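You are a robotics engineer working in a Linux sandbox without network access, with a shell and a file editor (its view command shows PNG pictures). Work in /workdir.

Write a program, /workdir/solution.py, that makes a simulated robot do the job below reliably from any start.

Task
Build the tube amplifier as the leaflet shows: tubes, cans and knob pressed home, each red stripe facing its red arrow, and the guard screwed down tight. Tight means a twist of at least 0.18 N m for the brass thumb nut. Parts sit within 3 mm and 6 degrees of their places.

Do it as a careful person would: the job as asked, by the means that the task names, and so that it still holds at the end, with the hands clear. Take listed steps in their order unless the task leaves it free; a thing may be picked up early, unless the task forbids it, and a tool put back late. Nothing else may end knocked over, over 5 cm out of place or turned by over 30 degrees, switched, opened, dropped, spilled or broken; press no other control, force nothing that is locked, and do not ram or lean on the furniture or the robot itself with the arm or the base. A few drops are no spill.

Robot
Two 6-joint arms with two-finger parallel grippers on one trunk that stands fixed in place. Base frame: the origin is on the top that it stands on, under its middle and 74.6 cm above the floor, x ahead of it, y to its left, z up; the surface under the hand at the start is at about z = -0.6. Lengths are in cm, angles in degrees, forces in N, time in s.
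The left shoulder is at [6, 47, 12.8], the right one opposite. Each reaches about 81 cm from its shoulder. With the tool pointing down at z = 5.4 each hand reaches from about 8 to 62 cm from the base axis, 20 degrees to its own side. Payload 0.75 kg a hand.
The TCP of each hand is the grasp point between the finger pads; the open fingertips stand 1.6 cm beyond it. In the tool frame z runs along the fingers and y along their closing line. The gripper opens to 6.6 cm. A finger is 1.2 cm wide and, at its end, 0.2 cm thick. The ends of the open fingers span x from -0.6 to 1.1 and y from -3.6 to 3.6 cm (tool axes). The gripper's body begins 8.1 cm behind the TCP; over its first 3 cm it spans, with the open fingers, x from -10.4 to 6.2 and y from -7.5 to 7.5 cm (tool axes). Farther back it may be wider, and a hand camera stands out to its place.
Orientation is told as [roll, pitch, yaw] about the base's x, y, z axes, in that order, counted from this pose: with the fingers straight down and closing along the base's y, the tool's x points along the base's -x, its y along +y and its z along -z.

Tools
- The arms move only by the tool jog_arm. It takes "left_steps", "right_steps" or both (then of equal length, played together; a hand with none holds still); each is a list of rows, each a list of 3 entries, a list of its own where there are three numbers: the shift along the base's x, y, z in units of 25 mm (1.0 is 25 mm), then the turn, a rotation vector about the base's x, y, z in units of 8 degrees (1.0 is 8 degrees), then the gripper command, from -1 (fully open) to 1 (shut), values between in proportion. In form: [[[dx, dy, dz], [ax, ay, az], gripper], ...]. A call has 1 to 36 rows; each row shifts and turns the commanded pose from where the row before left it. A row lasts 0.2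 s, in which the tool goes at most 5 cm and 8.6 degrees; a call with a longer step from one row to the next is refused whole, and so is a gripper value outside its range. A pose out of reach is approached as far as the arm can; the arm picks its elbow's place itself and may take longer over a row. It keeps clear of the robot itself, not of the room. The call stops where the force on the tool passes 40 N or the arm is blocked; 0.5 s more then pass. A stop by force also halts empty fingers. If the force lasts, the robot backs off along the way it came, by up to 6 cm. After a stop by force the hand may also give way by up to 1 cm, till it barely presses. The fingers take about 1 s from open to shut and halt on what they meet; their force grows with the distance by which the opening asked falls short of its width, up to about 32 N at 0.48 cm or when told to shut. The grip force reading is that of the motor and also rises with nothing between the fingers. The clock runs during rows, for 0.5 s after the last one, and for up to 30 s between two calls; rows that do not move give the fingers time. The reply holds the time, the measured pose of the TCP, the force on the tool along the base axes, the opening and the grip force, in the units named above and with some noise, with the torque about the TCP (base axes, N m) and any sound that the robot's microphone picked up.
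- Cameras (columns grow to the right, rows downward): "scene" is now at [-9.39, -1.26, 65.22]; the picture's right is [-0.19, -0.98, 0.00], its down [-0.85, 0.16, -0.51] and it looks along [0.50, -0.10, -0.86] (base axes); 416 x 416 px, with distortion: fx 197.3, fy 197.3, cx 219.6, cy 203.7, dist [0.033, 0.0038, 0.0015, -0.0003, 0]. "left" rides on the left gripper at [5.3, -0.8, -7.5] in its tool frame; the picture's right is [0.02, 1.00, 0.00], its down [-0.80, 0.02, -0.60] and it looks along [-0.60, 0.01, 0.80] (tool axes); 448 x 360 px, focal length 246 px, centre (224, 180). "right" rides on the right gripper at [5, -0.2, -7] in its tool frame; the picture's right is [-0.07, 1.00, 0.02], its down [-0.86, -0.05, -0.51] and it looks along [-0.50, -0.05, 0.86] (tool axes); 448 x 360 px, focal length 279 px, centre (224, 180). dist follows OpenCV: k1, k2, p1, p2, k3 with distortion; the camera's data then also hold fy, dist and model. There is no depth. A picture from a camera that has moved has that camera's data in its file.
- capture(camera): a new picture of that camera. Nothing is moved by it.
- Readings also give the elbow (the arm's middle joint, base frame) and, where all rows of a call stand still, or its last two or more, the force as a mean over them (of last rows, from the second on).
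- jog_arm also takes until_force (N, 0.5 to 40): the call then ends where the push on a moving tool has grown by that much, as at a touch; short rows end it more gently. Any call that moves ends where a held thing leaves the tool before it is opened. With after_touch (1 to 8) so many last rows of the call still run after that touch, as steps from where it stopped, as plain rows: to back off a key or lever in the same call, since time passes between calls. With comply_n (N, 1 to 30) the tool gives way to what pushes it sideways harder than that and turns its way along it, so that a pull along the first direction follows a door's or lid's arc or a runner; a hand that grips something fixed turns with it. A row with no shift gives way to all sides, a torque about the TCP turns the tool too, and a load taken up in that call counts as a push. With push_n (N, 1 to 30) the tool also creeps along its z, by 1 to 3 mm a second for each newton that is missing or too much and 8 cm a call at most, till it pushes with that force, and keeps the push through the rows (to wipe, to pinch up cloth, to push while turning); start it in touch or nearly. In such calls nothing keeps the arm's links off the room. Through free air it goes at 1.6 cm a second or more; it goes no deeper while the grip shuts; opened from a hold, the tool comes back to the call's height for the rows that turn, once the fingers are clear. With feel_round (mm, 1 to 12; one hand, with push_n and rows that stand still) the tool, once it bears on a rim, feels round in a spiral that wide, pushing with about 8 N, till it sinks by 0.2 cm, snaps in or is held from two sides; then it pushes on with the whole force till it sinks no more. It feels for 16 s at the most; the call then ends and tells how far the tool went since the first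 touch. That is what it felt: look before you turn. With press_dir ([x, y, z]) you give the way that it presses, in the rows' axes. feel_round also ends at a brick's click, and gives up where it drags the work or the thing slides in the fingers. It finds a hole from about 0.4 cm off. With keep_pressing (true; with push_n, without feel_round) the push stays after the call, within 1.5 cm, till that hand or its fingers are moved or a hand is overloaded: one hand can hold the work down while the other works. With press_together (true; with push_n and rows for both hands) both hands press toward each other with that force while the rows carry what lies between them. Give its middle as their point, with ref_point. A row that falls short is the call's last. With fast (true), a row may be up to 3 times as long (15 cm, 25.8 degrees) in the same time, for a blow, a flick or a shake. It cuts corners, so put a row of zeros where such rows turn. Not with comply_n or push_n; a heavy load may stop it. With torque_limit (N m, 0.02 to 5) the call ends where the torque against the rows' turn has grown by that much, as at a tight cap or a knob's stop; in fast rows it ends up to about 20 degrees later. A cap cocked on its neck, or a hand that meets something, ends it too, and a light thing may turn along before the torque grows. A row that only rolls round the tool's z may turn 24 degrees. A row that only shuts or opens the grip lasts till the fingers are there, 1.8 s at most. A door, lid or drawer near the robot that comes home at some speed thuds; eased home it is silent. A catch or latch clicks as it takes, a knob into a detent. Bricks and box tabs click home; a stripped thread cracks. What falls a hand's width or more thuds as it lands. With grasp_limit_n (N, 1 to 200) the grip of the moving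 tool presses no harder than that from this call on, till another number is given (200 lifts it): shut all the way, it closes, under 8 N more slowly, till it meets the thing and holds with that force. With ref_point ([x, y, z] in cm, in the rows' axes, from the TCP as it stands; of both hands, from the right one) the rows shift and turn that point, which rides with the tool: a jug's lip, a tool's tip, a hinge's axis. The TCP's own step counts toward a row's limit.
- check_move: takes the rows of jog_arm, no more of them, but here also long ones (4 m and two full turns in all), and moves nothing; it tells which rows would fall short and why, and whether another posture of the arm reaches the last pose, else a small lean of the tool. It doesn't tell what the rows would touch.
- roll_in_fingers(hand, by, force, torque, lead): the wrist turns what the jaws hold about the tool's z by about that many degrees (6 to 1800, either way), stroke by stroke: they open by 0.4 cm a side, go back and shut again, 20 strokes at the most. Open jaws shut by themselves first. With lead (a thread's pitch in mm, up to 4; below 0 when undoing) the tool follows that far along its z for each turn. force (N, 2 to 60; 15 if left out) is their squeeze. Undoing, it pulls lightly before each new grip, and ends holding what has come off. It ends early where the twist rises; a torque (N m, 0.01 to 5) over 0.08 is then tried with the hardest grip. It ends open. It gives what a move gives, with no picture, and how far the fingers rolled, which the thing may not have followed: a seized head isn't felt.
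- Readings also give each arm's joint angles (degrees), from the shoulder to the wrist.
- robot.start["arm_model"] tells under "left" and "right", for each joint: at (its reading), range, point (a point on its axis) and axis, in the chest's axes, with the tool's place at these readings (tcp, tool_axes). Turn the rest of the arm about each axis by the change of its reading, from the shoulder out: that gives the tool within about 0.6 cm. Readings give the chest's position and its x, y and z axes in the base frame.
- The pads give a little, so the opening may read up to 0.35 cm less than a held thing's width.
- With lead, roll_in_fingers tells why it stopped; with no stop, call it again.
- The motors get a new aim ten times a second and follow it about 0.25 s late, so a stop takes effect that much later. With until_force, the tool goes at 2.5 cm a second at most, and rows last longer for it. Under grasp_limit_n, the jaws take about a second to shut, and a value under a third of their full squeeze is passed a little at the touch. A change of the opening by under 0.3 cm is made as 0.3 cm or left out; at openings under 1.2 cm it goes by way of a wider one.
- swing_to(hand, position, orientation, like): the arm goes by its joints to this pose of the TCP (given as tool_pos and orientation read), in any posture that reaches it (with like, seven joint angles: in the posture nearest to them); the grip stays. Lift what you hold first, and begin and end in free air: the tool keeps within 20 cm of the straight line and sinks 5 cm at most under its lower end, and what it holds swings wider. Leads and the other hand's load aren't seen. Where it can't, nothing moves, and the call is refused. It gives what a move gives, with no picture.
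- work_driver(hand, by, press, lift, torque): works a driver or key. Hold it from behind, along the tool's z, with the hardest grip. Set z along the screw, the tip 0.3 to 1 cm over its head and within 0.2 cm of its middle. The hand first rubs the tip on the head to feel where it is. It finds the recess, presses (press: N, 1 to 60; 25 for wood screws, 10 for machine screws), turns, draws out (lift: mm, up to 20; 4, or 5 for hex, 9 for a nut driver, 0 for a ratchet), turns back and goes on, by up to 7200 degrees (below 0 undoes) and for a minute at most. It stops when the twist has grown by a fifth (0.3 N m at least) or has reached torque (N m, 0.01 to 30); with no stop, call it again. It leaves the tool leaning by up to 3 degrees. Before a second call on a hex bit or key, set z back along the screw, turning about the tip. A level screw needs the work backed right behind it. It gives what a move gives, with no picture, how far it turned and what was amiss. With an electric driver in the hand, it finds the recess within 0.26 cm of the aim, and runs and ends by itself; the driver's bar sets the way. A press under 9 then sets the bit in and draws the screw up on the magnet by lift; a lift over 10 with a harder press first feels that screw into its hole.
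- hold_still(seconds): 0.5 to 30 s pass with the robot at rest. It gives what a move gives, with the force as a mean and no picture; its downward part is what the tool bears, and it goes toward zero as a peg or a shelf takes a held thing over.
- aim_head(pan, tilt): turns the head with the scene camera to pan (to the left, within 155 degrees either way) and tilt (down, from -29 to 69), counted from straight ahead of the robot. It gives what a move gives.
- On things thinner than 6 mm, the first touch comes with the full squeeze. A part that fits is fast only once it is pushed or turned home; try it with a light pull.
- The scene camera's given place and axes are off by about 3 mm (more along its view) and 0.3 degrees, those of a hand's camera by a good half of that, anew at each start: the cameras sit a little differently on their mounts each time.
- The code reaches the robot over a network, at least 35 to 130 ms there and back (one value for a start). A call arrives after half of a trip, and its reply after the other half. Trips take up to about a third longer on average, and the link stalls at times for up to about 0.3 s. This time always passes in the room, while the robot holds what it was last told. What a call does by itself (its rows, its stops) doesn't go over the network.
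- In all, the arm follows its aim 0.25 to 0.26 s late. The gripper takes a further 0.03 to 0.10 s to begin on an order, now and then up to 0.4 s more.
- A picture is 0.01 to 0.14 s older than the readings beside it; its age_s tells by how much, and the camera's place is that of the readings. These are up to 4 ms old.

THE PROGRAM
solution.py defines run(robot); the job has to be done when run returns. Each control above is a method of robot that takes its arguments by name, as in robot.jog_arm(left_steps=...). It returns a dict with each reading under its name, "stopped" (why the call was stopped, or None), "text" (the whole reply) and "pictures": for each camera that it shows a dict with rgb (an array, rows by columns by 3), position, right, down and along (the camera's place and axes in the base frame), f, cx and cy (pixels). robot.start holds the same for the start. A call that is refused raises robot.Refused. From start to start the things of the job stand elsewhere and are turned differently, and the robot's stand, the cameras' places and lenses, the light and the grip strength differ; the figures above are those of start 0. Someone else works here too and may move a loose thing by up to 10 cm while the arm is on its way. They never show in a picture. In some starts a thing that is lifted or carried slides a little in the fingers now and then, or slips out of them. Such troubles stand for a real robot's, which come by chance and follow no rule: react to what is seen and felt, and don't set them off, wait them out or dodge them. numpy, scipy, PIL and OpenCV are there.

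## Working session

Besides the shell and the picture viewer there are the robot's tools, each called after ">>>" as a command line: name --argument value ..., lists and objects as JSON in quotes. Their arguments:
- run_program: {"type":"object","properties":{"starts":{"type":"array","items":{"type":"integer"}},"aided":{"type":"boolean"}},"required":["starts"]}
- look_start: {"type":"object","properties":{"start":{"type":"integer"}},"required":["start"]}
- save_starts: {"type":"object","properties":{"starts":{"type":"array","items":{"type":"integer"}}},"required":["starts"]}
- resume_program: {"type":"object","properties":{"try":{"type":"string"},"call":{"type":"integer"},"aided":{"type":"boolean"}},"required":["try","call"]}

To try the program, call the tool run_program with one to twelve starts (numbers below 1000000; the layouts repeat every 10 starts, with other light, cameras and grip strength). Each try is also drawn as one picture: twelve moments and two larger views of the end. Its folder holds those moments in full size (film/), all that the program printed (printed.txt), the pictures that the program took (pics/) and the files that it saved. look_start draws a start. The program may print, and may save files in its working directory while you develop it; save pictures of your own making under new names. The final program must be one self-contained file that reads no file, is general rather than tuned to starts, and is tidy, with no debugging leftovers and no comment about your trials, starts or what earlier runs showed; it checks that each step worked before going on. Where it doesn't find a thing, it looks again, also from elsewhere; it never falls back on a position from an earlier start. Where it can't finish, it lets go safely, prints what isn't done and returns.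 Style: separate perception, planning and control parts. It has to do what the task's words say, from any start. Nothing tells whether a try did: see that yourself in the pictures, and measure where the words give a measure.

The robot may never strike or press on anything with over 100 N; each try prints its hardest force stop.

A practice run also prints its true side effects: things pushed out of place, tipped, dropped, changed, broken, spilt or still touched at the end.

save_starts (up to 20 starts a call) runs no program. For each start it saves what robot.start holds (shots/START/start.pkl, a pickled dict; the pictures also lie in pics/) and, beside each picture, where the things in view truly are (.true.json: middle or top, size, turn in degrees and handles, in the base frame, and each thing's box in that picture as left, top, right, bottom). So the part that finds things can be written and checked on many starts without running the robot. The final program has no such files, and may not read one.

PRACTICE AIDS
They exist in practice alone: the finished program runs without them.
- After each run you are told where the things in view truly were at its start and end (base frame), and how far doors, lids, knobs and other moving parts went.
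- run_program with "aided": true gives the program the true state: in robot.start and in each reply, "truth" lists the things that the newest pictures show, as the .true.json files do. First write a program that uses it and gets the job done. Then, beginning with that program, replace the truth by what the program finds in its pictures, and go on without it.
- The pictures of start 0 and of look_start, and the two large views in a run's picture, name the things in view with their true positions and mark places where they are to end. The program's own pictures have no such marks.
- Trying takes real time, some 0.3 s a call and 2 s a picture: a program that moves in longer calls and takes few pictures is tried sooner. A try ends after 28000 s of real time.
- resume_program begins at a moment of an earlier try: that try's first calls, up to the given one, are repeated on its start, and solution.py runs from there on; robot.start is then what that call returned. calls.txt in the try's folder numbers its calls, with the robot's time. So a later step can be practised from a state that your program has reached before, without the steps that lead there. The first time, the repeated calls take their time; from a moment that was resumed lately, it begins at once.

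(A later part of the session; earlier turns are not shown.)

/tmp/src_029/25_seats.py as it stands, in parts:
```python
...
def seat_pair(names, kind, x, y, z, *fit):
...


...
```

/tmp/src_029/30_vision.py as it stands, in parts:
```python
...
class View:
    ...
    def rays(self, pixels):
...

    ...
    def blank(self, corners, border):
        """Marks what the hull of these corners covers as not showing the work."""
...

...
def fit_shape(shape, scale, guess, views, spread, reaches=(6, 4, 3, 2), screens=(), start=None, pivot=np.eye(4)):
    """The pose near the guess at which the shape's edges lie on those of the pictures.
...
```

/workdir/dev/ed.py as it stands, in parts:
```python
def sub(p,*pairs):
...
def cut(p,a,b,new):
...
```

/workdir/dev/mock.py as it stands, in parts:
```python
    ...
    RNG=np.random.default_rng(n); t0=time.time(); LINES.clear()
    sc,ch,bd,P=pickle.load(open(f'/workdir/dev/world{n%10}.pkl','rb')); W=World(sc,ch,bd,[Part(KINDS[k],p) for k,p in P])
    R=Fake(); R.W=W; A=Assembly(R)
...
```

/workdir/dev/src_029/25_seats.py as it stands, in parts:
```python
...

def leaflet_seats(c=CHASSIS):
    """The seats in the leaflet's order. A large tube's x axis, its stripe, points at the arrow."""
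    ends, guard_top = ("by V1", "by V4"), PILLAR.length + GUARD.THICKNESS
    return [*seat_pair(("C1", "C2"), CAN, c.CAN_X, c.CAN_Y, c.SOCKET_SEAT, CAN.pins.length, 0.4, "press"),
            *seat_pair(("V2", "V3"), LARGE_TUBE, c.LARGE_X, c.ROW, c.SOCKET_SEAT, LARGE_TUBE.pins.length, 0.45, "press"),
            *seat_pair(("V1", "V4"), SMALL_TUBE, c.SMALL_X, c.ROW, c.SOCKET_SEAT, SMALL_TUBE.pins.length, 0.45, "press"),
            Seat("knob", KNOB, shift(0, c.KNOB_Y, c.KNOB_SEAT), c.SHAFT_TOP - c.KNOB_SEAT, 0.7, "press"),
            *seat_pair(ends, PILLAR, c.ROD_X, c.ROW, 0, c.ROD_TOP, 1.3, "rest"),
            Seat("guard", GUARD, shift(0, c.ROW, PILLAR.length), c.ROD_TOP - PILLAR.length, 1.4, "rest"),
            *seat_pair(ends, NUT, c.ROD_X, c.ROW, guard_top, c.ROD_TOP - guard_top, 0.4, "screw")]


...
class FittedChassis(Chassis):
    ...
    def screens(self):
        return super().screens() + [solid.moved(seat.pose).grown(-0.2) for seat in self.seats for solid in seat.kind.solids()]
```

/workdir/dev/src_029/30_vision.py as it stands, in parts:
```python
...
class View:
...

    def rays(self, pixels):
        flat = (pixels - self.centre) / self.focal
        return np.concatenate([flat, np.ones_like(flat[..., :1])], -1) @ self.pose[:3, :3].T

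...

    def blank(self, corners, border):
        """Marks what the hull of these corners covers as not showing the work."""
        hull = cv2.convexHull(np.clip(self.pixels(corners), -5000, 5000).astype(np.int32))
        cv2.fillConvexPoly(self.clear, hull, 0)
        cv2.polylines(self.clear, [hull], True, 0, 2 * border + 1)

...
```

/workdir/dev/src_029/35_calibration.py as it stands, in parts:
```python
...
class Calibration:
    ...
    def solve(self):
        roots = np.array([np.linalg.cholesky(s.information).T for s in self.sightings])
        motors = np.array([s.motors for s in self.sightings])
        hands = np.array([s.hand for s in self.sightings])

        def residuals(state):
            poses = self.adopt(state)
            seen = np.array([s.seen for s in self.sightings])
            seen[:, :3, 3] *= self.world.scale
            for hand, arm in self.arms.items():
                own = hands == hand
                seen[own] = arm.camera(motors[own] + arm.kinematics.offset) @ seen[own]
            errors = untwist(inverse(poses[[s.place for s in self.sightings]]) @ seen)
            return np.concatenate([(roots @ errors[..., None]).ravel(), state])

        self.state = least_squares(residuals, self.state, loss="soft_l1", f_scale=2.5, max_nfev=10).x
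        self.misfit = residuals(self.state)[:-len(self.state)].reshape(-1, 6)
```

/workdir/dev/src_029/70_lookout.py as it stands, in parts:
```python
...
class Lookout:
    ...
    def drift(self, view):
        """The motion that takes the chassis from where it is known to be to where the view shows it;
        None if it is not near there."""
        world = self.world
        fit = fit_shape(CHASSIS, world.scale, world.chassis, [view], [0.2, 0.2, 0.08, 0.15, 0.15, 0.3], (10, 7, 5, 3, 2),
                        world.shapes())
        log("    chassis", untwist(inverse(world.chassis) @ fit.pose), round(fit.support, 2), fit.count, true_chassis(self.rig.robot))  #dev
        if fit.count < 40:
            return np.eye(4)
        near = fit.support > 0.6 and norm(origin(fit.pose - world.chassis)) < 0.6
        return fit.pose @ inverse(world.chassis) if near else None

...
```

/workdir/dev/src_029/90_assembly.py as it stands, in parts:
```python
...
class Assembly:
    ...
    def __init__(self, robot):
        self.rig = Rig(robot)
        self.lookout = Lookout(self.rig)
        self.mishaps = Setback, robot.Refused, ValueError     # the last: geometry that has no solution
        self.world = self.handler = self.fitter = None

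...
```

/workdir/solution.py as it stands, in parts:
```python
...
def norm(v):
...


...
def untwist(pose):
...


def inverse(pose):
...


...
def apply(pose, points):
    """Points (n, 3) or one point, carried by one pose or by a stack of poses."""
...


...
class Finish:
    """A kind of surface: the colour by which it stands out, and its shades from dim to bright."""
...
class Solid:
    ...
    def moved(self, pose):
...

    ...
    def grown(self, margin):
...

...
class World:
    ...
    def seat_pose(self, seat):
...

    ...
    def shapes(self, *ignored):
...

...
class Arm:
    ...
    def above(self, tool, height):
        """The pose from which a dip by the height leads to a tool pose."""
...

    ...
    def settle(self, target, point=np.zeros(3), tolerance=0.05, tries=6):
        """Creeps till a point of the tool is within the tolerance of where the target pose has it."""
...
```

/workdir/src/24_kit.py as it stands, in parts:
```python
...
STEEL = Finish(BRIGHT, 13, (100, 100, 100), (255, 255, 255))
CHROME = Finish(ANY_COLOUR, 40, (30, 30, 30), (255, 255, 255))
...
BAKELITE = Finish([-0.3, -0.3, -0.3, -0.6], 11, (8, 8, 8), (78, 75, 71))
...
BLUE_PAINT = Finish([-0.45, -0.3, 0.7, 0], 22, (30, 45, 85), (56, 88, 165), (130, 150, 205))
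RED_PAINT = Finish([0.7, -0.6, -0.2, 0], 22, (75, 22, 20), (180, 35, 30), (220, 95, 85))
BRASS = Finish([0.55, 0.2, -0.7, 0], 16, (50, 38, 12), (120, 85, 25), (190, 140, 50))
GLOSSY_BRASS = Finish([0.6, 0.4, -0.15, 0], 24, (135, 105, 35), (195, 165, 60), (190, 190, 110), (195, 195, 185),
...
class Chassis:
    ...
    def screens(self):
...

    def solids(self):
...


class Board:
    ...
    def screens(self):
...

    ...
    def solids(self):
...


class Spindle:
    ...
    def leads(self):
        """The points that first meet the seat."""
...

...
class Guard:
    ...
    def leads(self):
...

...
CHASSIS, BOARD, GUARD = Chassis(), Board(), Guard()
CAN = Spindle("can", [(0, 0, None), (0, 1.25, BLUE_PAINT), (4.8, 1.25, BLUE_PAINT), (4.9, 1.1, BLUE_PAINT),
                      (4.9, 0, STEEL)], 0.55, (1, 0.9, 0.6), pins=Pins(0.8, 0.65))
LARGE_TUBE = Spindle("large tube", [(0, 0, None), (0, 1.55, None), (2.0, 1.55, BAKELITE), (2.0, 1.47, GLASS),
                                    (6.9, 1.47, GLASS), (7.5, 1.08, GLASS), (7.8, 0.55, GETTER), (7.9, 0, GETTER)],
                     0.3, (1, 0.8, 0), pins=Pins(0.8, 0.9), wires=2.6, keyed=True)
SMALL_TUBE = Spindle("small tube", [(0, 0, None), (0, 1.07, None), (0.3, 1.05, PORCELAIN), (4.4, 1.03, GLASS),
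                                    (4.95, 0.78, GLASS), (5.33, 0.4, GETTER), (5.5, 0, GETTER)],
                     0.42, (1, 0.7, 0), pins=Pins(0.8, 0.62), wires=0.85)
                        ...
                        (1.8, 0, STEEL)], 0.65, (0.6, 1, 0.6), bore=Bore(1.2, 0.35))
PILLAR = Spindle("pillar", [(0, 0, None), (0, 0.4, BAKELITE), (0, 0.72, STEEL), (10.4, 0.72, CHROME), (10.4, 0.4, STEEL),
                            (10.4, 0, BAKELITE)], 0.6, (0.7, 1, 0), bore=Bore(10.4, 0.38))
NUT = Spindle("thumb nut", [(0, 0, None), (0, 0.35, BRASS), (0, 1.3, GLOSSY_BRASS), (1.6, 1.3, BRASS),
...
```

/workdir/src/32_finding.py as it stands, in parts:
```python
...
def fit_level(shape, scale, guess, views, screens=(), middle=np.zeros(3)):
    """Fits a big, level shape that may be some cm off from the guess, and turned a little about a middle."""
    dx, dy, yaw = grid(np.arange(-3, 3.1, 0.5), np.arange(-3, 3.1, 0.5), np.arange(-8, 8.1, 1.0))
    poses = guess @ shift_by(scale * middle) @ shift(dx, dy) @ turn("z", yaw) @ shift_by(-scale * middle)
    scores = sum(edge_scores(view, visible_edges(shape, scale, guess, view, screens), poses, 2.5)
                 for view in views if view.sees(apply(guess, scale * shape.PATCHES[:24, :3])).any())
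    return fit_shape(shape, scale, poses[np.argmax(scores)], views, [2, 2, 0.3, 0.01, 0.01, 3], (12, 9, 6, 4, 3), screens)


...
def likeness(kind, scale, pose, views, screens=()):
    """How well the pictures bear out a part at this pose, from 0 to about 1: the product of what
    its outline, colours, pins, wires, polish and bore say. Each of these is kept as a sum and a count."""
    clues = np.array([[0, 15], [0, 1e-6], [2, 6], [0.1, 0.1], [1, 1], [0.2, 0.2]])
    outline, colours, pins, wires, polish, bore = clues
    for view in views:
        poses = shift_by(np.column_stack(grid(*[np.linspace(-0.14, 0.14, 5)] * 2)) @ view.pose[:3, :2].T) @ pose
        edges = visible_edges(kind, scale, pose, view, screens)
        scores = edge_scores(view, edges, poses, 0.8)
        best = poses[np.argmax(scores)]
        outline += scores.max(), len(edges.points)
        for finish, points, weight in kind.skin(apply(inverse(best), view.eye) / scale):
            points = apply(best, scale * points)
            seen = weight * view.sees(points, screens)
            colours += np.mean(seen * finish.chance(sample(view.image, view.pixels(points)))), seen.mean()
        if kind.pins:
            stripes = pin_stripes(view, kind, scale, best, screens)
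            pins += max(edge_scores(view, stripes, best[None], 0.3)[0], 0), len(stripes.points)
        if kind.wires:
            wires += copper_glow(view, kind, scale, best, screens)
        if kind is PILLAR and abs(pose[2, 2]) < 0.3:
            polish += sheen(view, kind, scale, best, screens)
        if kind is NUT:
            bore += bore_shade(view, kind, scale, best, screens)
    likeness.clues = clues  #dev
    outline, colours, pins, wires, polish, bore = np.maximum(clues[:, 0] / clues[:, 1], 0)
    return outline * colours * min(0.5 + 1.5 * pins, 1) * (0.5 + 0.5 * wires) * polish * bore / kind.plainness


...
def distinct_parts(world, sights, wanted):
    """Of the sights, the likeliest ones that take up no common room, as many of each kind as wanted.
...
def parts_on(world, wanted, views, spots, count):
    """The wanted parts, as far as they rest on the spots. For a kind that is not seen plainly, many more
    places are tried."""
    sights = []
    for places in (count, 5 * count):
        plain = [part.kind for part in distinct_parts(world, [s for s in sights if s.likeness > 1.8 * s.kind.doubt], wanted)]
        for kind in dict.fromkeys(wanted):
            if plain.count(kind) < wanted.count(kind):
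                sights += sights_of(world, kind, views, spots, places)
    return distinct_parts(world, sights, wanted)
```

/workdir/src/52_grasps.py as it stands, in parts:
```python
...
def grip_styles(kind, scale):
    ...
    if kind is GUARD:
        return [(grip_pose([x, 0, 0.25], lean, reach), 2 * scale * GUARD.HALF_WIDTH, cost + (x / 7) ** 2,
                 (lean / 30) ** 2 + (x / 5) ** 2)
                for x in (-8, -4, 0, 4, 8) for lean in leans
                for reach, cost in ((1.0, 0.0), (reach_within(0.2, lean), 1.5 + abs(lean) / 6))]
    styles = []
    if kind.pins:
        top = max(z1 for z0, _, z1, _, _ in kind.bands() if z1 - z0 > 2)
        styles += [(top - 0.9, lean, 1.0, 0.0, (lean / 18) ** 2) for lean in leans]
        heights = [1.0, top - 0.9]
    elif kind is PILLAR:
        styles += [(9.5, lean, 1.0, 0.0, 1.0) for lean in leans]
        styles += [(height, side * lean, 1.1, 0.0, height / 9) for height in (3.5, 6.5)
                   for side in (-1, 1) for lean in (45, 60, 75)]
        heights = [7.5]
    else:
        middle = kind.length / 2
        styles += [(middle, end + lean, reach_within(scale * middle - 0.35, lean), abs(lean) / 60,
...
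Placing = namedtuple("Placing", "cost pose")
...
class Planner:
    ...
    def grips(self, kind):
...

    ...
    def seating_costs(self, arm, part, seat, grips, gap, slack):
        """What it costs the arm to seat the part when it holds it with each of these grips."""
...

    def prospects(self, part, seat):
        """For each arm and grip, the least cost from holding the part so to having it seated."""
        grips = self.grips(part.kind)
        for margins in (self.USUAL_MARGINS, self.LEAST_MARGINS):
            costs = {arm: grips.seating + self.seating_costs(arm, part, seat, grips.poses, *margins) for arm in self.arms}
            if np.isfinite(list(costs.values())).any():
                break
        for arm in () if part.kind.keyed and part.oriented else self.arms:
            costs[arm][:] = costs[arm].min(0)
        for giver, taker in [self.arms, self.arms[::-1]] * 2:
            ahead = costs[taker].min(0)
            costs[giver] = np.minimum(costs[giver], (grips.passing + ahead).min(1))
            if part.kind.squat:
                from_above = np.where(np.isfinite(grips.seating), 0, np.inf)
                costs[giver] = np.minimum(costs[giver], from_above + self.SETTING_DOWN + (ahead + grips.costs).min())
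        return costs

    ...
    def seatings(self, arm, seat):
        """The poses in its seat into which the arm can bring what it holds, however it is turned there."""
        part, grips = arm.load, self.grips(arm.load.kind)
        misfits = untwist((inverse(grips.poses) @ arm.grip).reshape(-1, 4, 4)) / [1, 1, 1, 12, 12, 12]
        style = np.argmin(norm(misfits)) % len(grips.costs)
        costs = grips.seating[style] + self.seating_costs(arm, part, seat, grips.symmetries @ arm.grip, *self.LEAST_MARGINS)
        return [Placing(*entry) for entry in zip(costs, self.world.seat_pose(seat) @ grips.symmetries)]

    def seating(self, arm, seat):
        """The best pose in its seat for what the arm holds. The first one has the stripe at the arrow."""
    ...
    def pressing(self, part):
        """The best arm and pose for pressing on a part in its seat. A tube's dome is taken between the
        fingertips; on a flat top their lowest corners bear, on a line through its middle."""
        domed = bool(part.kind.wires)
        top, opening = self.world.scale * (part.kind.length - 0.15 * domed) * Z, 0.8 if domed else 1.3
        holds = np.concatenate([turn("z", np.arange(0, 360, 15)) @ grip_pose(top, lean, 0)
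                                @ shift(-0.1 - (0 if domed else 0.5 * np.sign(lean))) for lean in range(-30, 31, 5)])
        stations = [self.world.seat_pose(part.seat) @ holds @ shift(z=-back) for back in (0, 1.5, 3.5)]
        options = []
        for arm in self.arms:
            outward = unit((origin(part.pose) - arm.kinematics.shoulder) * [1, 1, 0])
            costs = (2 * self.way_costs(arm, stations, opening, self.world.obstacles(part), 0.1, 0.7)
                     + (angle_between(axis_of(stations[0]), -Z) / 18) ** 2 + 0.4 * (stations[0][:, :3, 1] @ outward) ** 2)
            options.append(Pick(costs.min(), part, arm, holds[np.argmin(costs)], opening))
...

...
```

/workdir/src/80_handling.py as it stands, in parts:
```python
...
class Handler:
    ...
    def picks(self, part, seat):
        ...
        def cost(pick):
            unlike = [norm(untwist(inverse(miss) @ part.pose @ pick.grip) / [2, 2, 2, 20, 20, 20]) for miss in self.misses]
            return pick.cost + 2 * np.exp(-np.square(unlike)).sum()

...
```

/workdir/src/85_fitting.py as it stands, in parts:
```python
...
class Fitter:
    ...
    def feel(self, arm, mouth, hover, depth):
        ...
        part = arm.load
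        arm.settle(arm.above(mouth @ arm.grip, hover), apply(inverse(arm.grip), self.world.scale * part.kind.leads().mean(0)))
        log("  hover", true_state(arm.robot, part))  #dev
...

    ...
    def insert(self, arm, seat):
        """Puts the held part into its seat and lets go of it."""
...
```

```bash
cd /workdir && cat src/10_geometry.py src/20_shapes.py | cut -c1-140
```

```text
# ======================================================================================
# Geometry and kinematics
# ======================================================================================

X, Y, Z = np.eye(3)
HANDS = ("left", "right")


def norm(v):
    return np.linalg.norm(v, axis=-1)


def unit(v):
    v = np.asarray(v, float)
    return v / np.maximum(norm(v), 1e-9)[..., None]


def dot(a, b):
    return (a * b).sum(-1)


def wrap(degrees):
    return (degrees + 180.0) % 360.0 - 180.0


def heading(v):
    return np.degrees(np.arctan2(v[..., 1], v[..., 0]))


def angle_between(a, b):
    return np.degrees(np.arccos(np.clip(dot(unit(a), unit(b)), -1, 1)))


def shift(x=0.0, y=0.0, z=0.0):
    """Pure translations; the arguments broadcast."""
    offset = np.stack(np.broadcast_arrays(x, y, z), -1)
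    out = np.tile(np.eye(4), offset.shape[:-1] + (1, 1))
    out[..., :3, 3] = offset
    return out


def shift_by(offset):
    return shift(*np.moveaxis(np.asarray(offset, float), -1, 0))


def turn(axis, degrees):
    """Pure rotations about the axis named "x", "y" or "z"."""
    angle = np.radians(np.asarray(degrees, float))
    i, j = {"x": (1, 2), "y": (2, 0), "z": (0, 1)}[axis]
    out = np.tile(np.eye(4), angle.shape + (1, 1))
    out[..., i, i] = out[..., j, j] = np.cos(angle)
    out[..., j, i] = np.sin(angle)
    out[..., i, j] = -np.sin(angle)
    return out


def twist(step):
    """The pose made of a shift (first three numbers) and a rotation vector (last three)."""
    step = np.asarray(step, float)
    out = shift_by(step[..., :3])
    out[..., :3, :3] = Rotation.from_rotvec(step[..., 3:], degrees=True).as_matrix()
    return out


def untwist(pose):
    spin = Rotation.from_matrix(pose[..., :3, :3]).as_rotvec(degrees=True)
    return np.concatenate([pose[..., :3, 3], spin], -1)


def inverse(pose):
    return np.linalg.inv(pose)


def sized(pose, scale):
    """A pose within a thing that is this many times its nominal size."""
    out = np.array(pose)
    out[..., :3, 3] *= scale
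    return out


def apply(pose, points):
    """Points (n, 3) or one point, carried by one pose or by a stack of poses."""
    points = np.asarray(points, float)
    if points.ndim == 1:
        return pose[..., :3, :3] @ points + pose[..., :3, 3]
    return points @ np.swapaxes(pose[..., :3, :3], -1, -2) + pose[..., None, :3, 3]


def origin(pose):
    return pose[..., :3, 3]


def axis_of(pose):
    return pose[..., :3, 2]


def frame(point, z_axis, x_hint):
    """The pose at a point with this z axis and its x axis nearest to the hint."""
    z_axis = unit(z_axis)
    y_axis = unit(np.cross(z_axis, x_hint))
    out = shift_by(point)
    out[:3, :3] = np.column_stack([np.cross(y_axis, z_axis), y_axis, z_axis])
    return out


def grid(*ranges):
    """All combinations of the given values, as one flat array for each range."""
    return [values.ravel() for values in np.meshgrid(*ranges, indexing="ij")]


class Kinematics:
    """One arm. Joint angles are true ones; the motors read them with an offset."""

    UPPER_ARM = (5.955, 30.0)
    FOREARM = 30.0
    HAND = 19.97
    LOW = np.array([-170.0, -98.0, 19.0, -170.0, 12.0, -171.0])
    HIGH = np.array([170.0, 67.0, 172.0, 170.0, 119.0, 171.0])
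    # link, mass in kg, centre of mass in the link's frame
    MASSES = ((1, 0.79, (2, 0, 20.6)), (2, 0.32, (0, 0, 10.5)), (3, 0.41, (0, 0, -4.9)),
              (4, 0.115, (0, 0, 4.7)), (5, 0.6, (-1.0, 0, -9.0)))

    def __init__(self, hand, start):
        self.side = 1.0 if hand == "right" else -1.0
        self.shoulder = np.array(start["arm_model"][hand]["point"][1]) + [0, 0, 12.8]
        self.offset = np.zeros(6)
        self.foot = shift_by(self.shoulder)

    def links(self, q):
        """Poses of turret, upper arm, forearm, forearm's end, wrist and tool."""
        q = np.moveaxis(np.asarray(q, float), -1, 0)
        turret = self.foot @ turn("z", self.side * q[0])
        upper = turret @ turn("y", q[1])
        fore = upper @ shift(self.UPPER_ARM[0], 0, self.UPPER_ARM[1]) @ turn("y", q[2])
        end = fore @ shift(z=self.FOREARM) @ turn("z", self.side * q[3])
        wrist = end @ turn("y", q[4])
        tool = wrist @ shift(z=self.HAND) @ turn("z", self.side * q[5])
        return turret, upper, fore, end, wrist, tool

    def tool(self, q):
        return self.links(q)[5]

    def joints(self, tool):
        """Joint angles for tool poses; NaN where the wrist is out of reach."""
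        tool = inverse(self.foot) @ tool
        reach = origin(tool) - self.HAND * axis_of(tool)
        swing, radius = heading(reach), norm(reach[..., :2])
        upper, kink = np.hypot(*self.UPPER_ARM), np.arctan2(*self.UPPER_ARM)
        cosine = (dot(reach, reach) - upper ** 2 - self.FOREARM ** 2) / (2 * upper * self.FOREARM)
        bend = np.arccos(np.where(np.abs(cosine) <= 1, cosine, np.nan))
        lean = np.arctan2(radius, reach[..., 2]) - np.arctan2(
            self.FOREARM * np.sin(bend), upper + self.FOREARM * np.cos(bend))
        rest = turn("y", -np.degrees(lean + bend)) @ turn("z", -swing) @ tool
        return np.stack([
            self.side * swing, np.degrees(lean - kink), np.degrees(bend + kink),
            self.side * heading(rest[..., :3, 2]),
            np.degrees(np.arccos(np.clip(rest[..., 2, 2], -1, 1))),
            self.side * np.degrees(np.arctan2(rest[..., 2, 1], -rest[..., 2, 0]))], -1)

    def slack(self, q):
        """Degrees left to the nearest joint limit; negative where out of reach."""
        motors = q - self.offset
        return np.nan_to_num(np.minimum(motors - self.LOW, self.HIGH - motors).min(-1), nan=-99.0)

    def jacobian(self, q, point=None):
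        """Shift of a point on the tool (cm) and turn of the tool (rad) for a radian of each joint."""
        links = self.links(q)
        point = origin(links[5]) if point is None else point
        axes = np.array([link[:3, 1] if j in (1, 2, 4) else self.side * link[:3, 2]
                         for j, link in enumerate(links)])
        levers = point - np.array([origin(link) for link in links])
        return np.vstack([np.cross(axes, levers).T, axes.T])

    def weight_torques(self, q):
        """What the arm's own weight puts on each joint, in N m."""
        links = self.links(q)
        torques = np.zeros(np.shape(q))
        for carrier, mass, centre in self.MASSES:
            place = apply(links[carrier], centre)
            for j in range(1, carrier + 1):
                axis = links[j][..., :3, 1] if j in (1, 2, 4) else self.side * axis_of(links[j])
                lever = place - origin(links[j])
                torques[..., j] += 0.0981 * mass * (lever[..., 0] * axis[..., 1]
                                                    - lever[..., 1] * axis[..., 0])
        return torques
# ======================================================================================
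# Models: edges and solids
# ======================================================================================

# Edge samples of a shape. Across an edge, along `outward`, the picture grows in `colour`, which
# weighs red, green, blue and chroma; a colour of zeros stands for any change.
Edges = namedtuple("Edges", "points tangents outward colour")

ANY_COLOUR = np.zeros(4)
BRIGHT = np.array([0.33, 0.33, 0.33, 0.0])


class Finish:
    """A kind of surface: the colour by which it stands out, and its shades from dim to bright."""

    def __init__(self, contrast, tolerance, *shades):
        self.contrast = np.array(contrast, float)
        colours = np.column_stack(grid(*[np.arange(2, 256, 4, dtype=np.float32)] * 3))
        misses = []
        for dim, bright in zip(np.array(shades), np.array(shades[1:])):
            share = np.clip((colours - dim) @ (bright - dim) / np.sum((bright - dim) ** 2), 0, 1)
            misses.append(norm(colours - dim - share[:, None] * (bright - dim)))
        spread = tolerance * (0.5 + colours.mean(1) / 200)
        self.chances = (1 / (1 + (np.min(misses, 0) / spread) ** 4)).astype(np.float32).reshape(64, 64, 64)

    def chance(self, rgb):
        """How well colours agree with this finish, from 0 to 1."""
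        return self.chances[tuple(np.moveaxis(np.clip(rgb[..., :3], 0, 255).astype(int) // 4, -1, 0))]


def join(edges):
    return Edges(*map(np.concatenate, zip(*edges)))


def choose(edges, keep):
    return Edges(*(values[keep] for values in edges))


def line_edge(start, end, outward, colour, count):
    start, end = np.asarray(start, float), np.asarray(end, float)
    points = start + (np.arange(count)[:, None] + 0.5) / count * (end - start)
    return Edges(points, *(np.tile(v, (count, 1)).astype(float)
                           for v in (unit(end - start), outward, colour)))


def circle_edge(centre, radius, colour, count):
    outward = turn("z", np.arange(count) * 360.0 / count)[:, :3, 0]
    return Edges(centre + radius * outward, np.cross(Z, outward), outward,
                 np.tile(colour, (count, 1)))


def facing(edges, eye):
    """Cosine between each edge's outward direction and the way to the eye."""
    return dot(unit(eye - edges.points), edges.outward)


def hole_edges(centre, radius, depth, colour, count, eye):
    """The outline of what shows through an upright hole whose top rim is at `centre`."""
    rims = [np.asarray(centre, float), np.asarray(centre, float) - depth * Z]
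    edges = []
    for rim, other in (rims, rims[::-1]):
        edge = circle_edge(rim, radius, colour, count)
        rays = eye - edge.points
        crossing = edge.points + rays * ((other[2] - rim[2]) / rays[:, 2:])
        edges.append(choose(edge, norm(crossing - other) < radius))
    return join(edges)


@dataclass
class Solid:
    """A box, or a cylinder about its z axis, given by its middle and its half sizes."""
    pose: np.ndarray
    half: np.ndarray
    round: bool = False

    def moved(self, pose):
        return Solid(pose @ self.pose, self.half, self.round)

    def scaled(self, scale):
        return Solid(sized(self.pose, scale), self.half * scale, self.round)

    def grown(self, margin):
        return Solid(self.pose, self.half + margin, self.round)

    def distance(self, points):
        local = np.abs((points - origin(self.pose)) @ self.pose[:3, :3])
        x, y, z = np.moveaxis(local, -1, 0)
        beyond = ([np.hypot(x, y) - self.half[0]] if self.round
                  else [x - self.half[0], y - self.half[1]]) + [z - self.half[2]]
        outside = np.sqrt(sum(np.maximum(d, 0) ** 2 for d in beyond))
        return outside + np.minimum(np.maximum.reduce(beyond), 0)

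    def hides(self, points, eye):
        """Which of the points cannot be seen from the eye."""
        starts = (points - origin(self.pose)) @ self.pose[:3, :3]
        rays = (eye - points) @ self.pose[:3, :3]
        rays[np.abs(rays) < 1e-9] = 1e-9
        near, far = np.sort([(-self.half - starts) / rays, (self.half - starts) / rays], axis=0)
        if self.round:
            square = dot(rays[:, :2], rays[:, :2])
            middle = -dot(starts[:, :2], rays[:, :2]) / square
            spread = middle ** 2 - (dot(starts[:, :2], starts[:, :2]) - self.half[0] ** 2) / square
            chord = np.sign(spread) * np.sqrt(np.abs(spread))
            near[:, 0], far[:, 0] = middle - chord, middle + chord
        return np.minimum(far.min(1), 1) > np.maximum(near.max(1), 0)


def box(low, high):
    low, high = np.asarray(low, float), np.asarray(high, float)
    return Solid(shift_by((low + high) / 2), (high - low) / 2)


def post(x, y, radius, bottom, top):
    return Solid(shift(x, y, (bottom + top) / 2), np.array([radius, radius, (top - bottom) / 2]), True)


def carry(pose, balls):
    """Balls carried by one pose or by a stack of poses."""
    centres = apply(pose, balls[:, :3])
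    return np.concatenate([centres, np.broadcast_to(balls[:, 3:], centres.shape[:-1] + (1,))], -1)


def clearance(balls, solids, enough=3.0):
    """For each set of balls, the least gap to the solids; gaps beyond `enough` count as that."""
    gaps = np.full(balls.shape[:-1], enough).ravel()
    centres, radii = balls.reshape(-1, 4)[:, :3], balls.reshape(-1, 4)[:, 3]
    columns, reach = np.ascontiguousarray(centres.T), radii + enough
    for solid in solids:
        near = np.arange(len(radii))
        for k in (2, 1, 0):
            extent = np.abs(solid.pose[k, :3]) @ solid.half
            near = near[np.abs(columns[k, near] - solid.pose[k, 3]) < extent + reach[near]]
        gaps[near] = np.minimum(gaps[near], solid.distance(centres[near]) - radii[near])
    return gaps.reshape(balls.shape[:-1]).min(-1)


def beam(start, end, radius):
    along = np.asarray(end, float) - start
    return Solid(frame((np.asarray(start) + end) / 2, along, [0.31, 0.57, 0.76]),
                 np.array([radius, radius, norm(along) / 2 + radius]), True)
```

```bash
cd /workdir && cat > /tmp/e3.py <<'E'
import sys; sys.path.insert(0,'/workdir/dev')
from ed import *
sub('src/24_kit.py','RED_PAINT = Finish([0.7, -0.6, -0.2, 0], 22, (75, 22, 20), (180, 35, 30), (220, 95, 85))\n','',
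'''(10.4, 0.72, CHROME), (10.4, 0.4, STEEL),
                            (10.4, 0, BAKELITE)]''','''(10.4, 0.72, CHROME),
                            (10.4, 0.4, STEEL), (10.4, 0, BAKELITE)]''')
cut('src/30_vision.py','    def rays(self, pixels):','    def blank(self','')
sub('src/35_calibration.py','.reshape(-1, 6)\n','.reshape(-1, 6)  #dev\n')
sub('src/25_seats.py','''    return [*seat_pair(("C1", "C2"), CAN, c.CAN_X, c.CAN_Y, c.SOCKET_SEAT, CAN.pins.length, 0.4, "press"),
            *seat_pair(("V2", "V3"), LARGE_TUBE, c.LARGE_X, c.ROW, c.SOCKET_SEAT, LARGE_TUBE.pins.length, 0.45, "press"),
            *seat_pair(("V1", "V4"), SMALL_TUBE, c.SMALL_X, c.ROW, c.SOCKET_SEAT, SMALL_TUBE.pins.length, 0.45, "press"),
''','''    return [*socket_pair(("C1", "C2"), CAN, c.CAN_X, c.CAN_Y, 0.4),
            *socket_pair(("V2", "V3"), LARGE_TUBE, c.LARGE_X, c.ROW, 0.45),
            *socket_pair(("V1", "V4"), SMALL_TUBE, c.SMALL_X, c.ROW, 0.45),
''','''def leaflet_seats(''','''def socket_pair(names, kind, x, y, play):
    return seat_pair(names, kind, x, y, CHASSIS.SOCKET_SEAT, kind.pins.length, play, "press")


def leaflet_seats(''','''        return super().screens() + [solid.moved(seat.pose).grown(-0.2) for seat in self.seats for solid in seat.kind.solids()]''',
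'''        fitted = [solid.moved(seat.pose).grown(-0.2) for seat in self.seats for solid in seat.kind.solids()]
        return super().screens() + fitted''')
sub('src/32_finding.py','''    return fit_shape(shape, scale, poses[np.argmax(scores)], views, [2, 2, 0.3, 0.01, 0.01, 3], (12, 9, 6, 4, 3), screens)''',
'''    best = poses[np.argmax(scores)]
    return fit_shape(shape, scale, best, views, [2, 2, 0.3, 0.01, 0.01, 3], (12, 9, 6, 4, 3), screens)''',
'''        plain = [part.kind for part in distinct_parts(world, [s for s in sights if s.likeness > 1.8 * s.kind.doubt], wanted)]''',
'''        clear = [sight for sight in sights if sight.likeness > 1.8 * sight.kind.doubt]
        plain = [part.kind for part in distinct_parts(world, clear, wanted)]''')
sub('src/52_grasps.py','''grips.poses, *margins) for arm in self.arms}''','''grips.poses, *margins)
                     for arm in self.arms}''',
'''        costs = grips.seating[style] + self.seating_costs(arm, part, seat, grips.symmetries @ arm.grip, *self.LEAST_MARGINS)
        return [Placing(*entry) for entry in zip(costs, self.world.seat_pose(seat) @ grips.symmetries)]''',
'''        costs = self.seating_costs(arm, part, seat, grips.symmetries @ arm.grip, *self.LEAST_MARGINS)
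        return list(map(Placing, costs + grips.seating[style], self.world.seat_pose(seat) @ grips.symmetries))''',
'''/ 18) ** 2 + 0.4 * (stations''','''/ 18) ** 2
                     + 0.4 * (stations''')
sub('src/70_lookout.py','''0.15, 0.15, 0.3], (10, 7, 5, 3, 2),
                        world.shapes())''','''0.15, 0.15, 0.3],
                        (10, 7, 5, 3, 2), world.shapes())''')
sub('src/80_handling.py','''            unlike = [norm(untwist(inverse(miss) @ part.pose @ pick.grip) / [2, 2, 2, 20, 20, 20]) for miss in self.misses]''',
'''            tool = part.pose @ pick.grip
            unlike = [norm(untwist(inverse(miss) @ tool) / [2, 2, 2, 20, 20, 20]) for miss in self.misses]''')
sub('src/85_fitting.py','''        arm.settle(arm.above(mouth @ arm.grip, hover), apply(inverse(arm.grip), self.world.scale * part.kind.leads().mean(0)))''',
'''        lead = apply(inverse(arm.grip), self.world.scale * part.kind.leads().mean(0))
        arm.settle(arm.above(mouth @ arm.grip, hover), lead)''')
sub('src/90_assembly.py','''ValueError     # the last: geometry that has no solution''','''ValueError, IndexError     # the last two: geometry without a solution''')
E
python3 /tmp/e3.py && ./build.sh dev/util.py dev/e13.py && (time python3 dev/mock.py 4) 2>&1 | tail -12 | cut -c1-200; ./build.sh && python3 dev/lint.py; grep -n "def blank" -B8 solution.py | head -14
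```

```text
4: caP5.6H.H... caP6.6H.H... laP5.2H.H...... laP5.3H.H........ smP5.4H.H... smP5.6H.H... knP0.5... piP1.4.. piP0.8.. guP1.7.. thP3.0DP1.0..S['left', '270.0', '0'] thP2.6..S['left', '75.0', '7'] | 1185

real	1m25.203s
user	1m25.325s
sys	0m0.159s
unused local skin 642 {'eye'}
3041 lines; over 120: 0 max 120
triple blanks []
874-
875-    def local(self, points):
876-        return (points - self.eye) @ self.pose[:3, :3]
877-
878-    def pixels(self, points):
879-        local = self.local(points)
880-        return local[..., :2] / np.maximum(local[..., 2:], 0.1) * self.focal + self.centre
881-
882:    def blank(self, corners, border):
```

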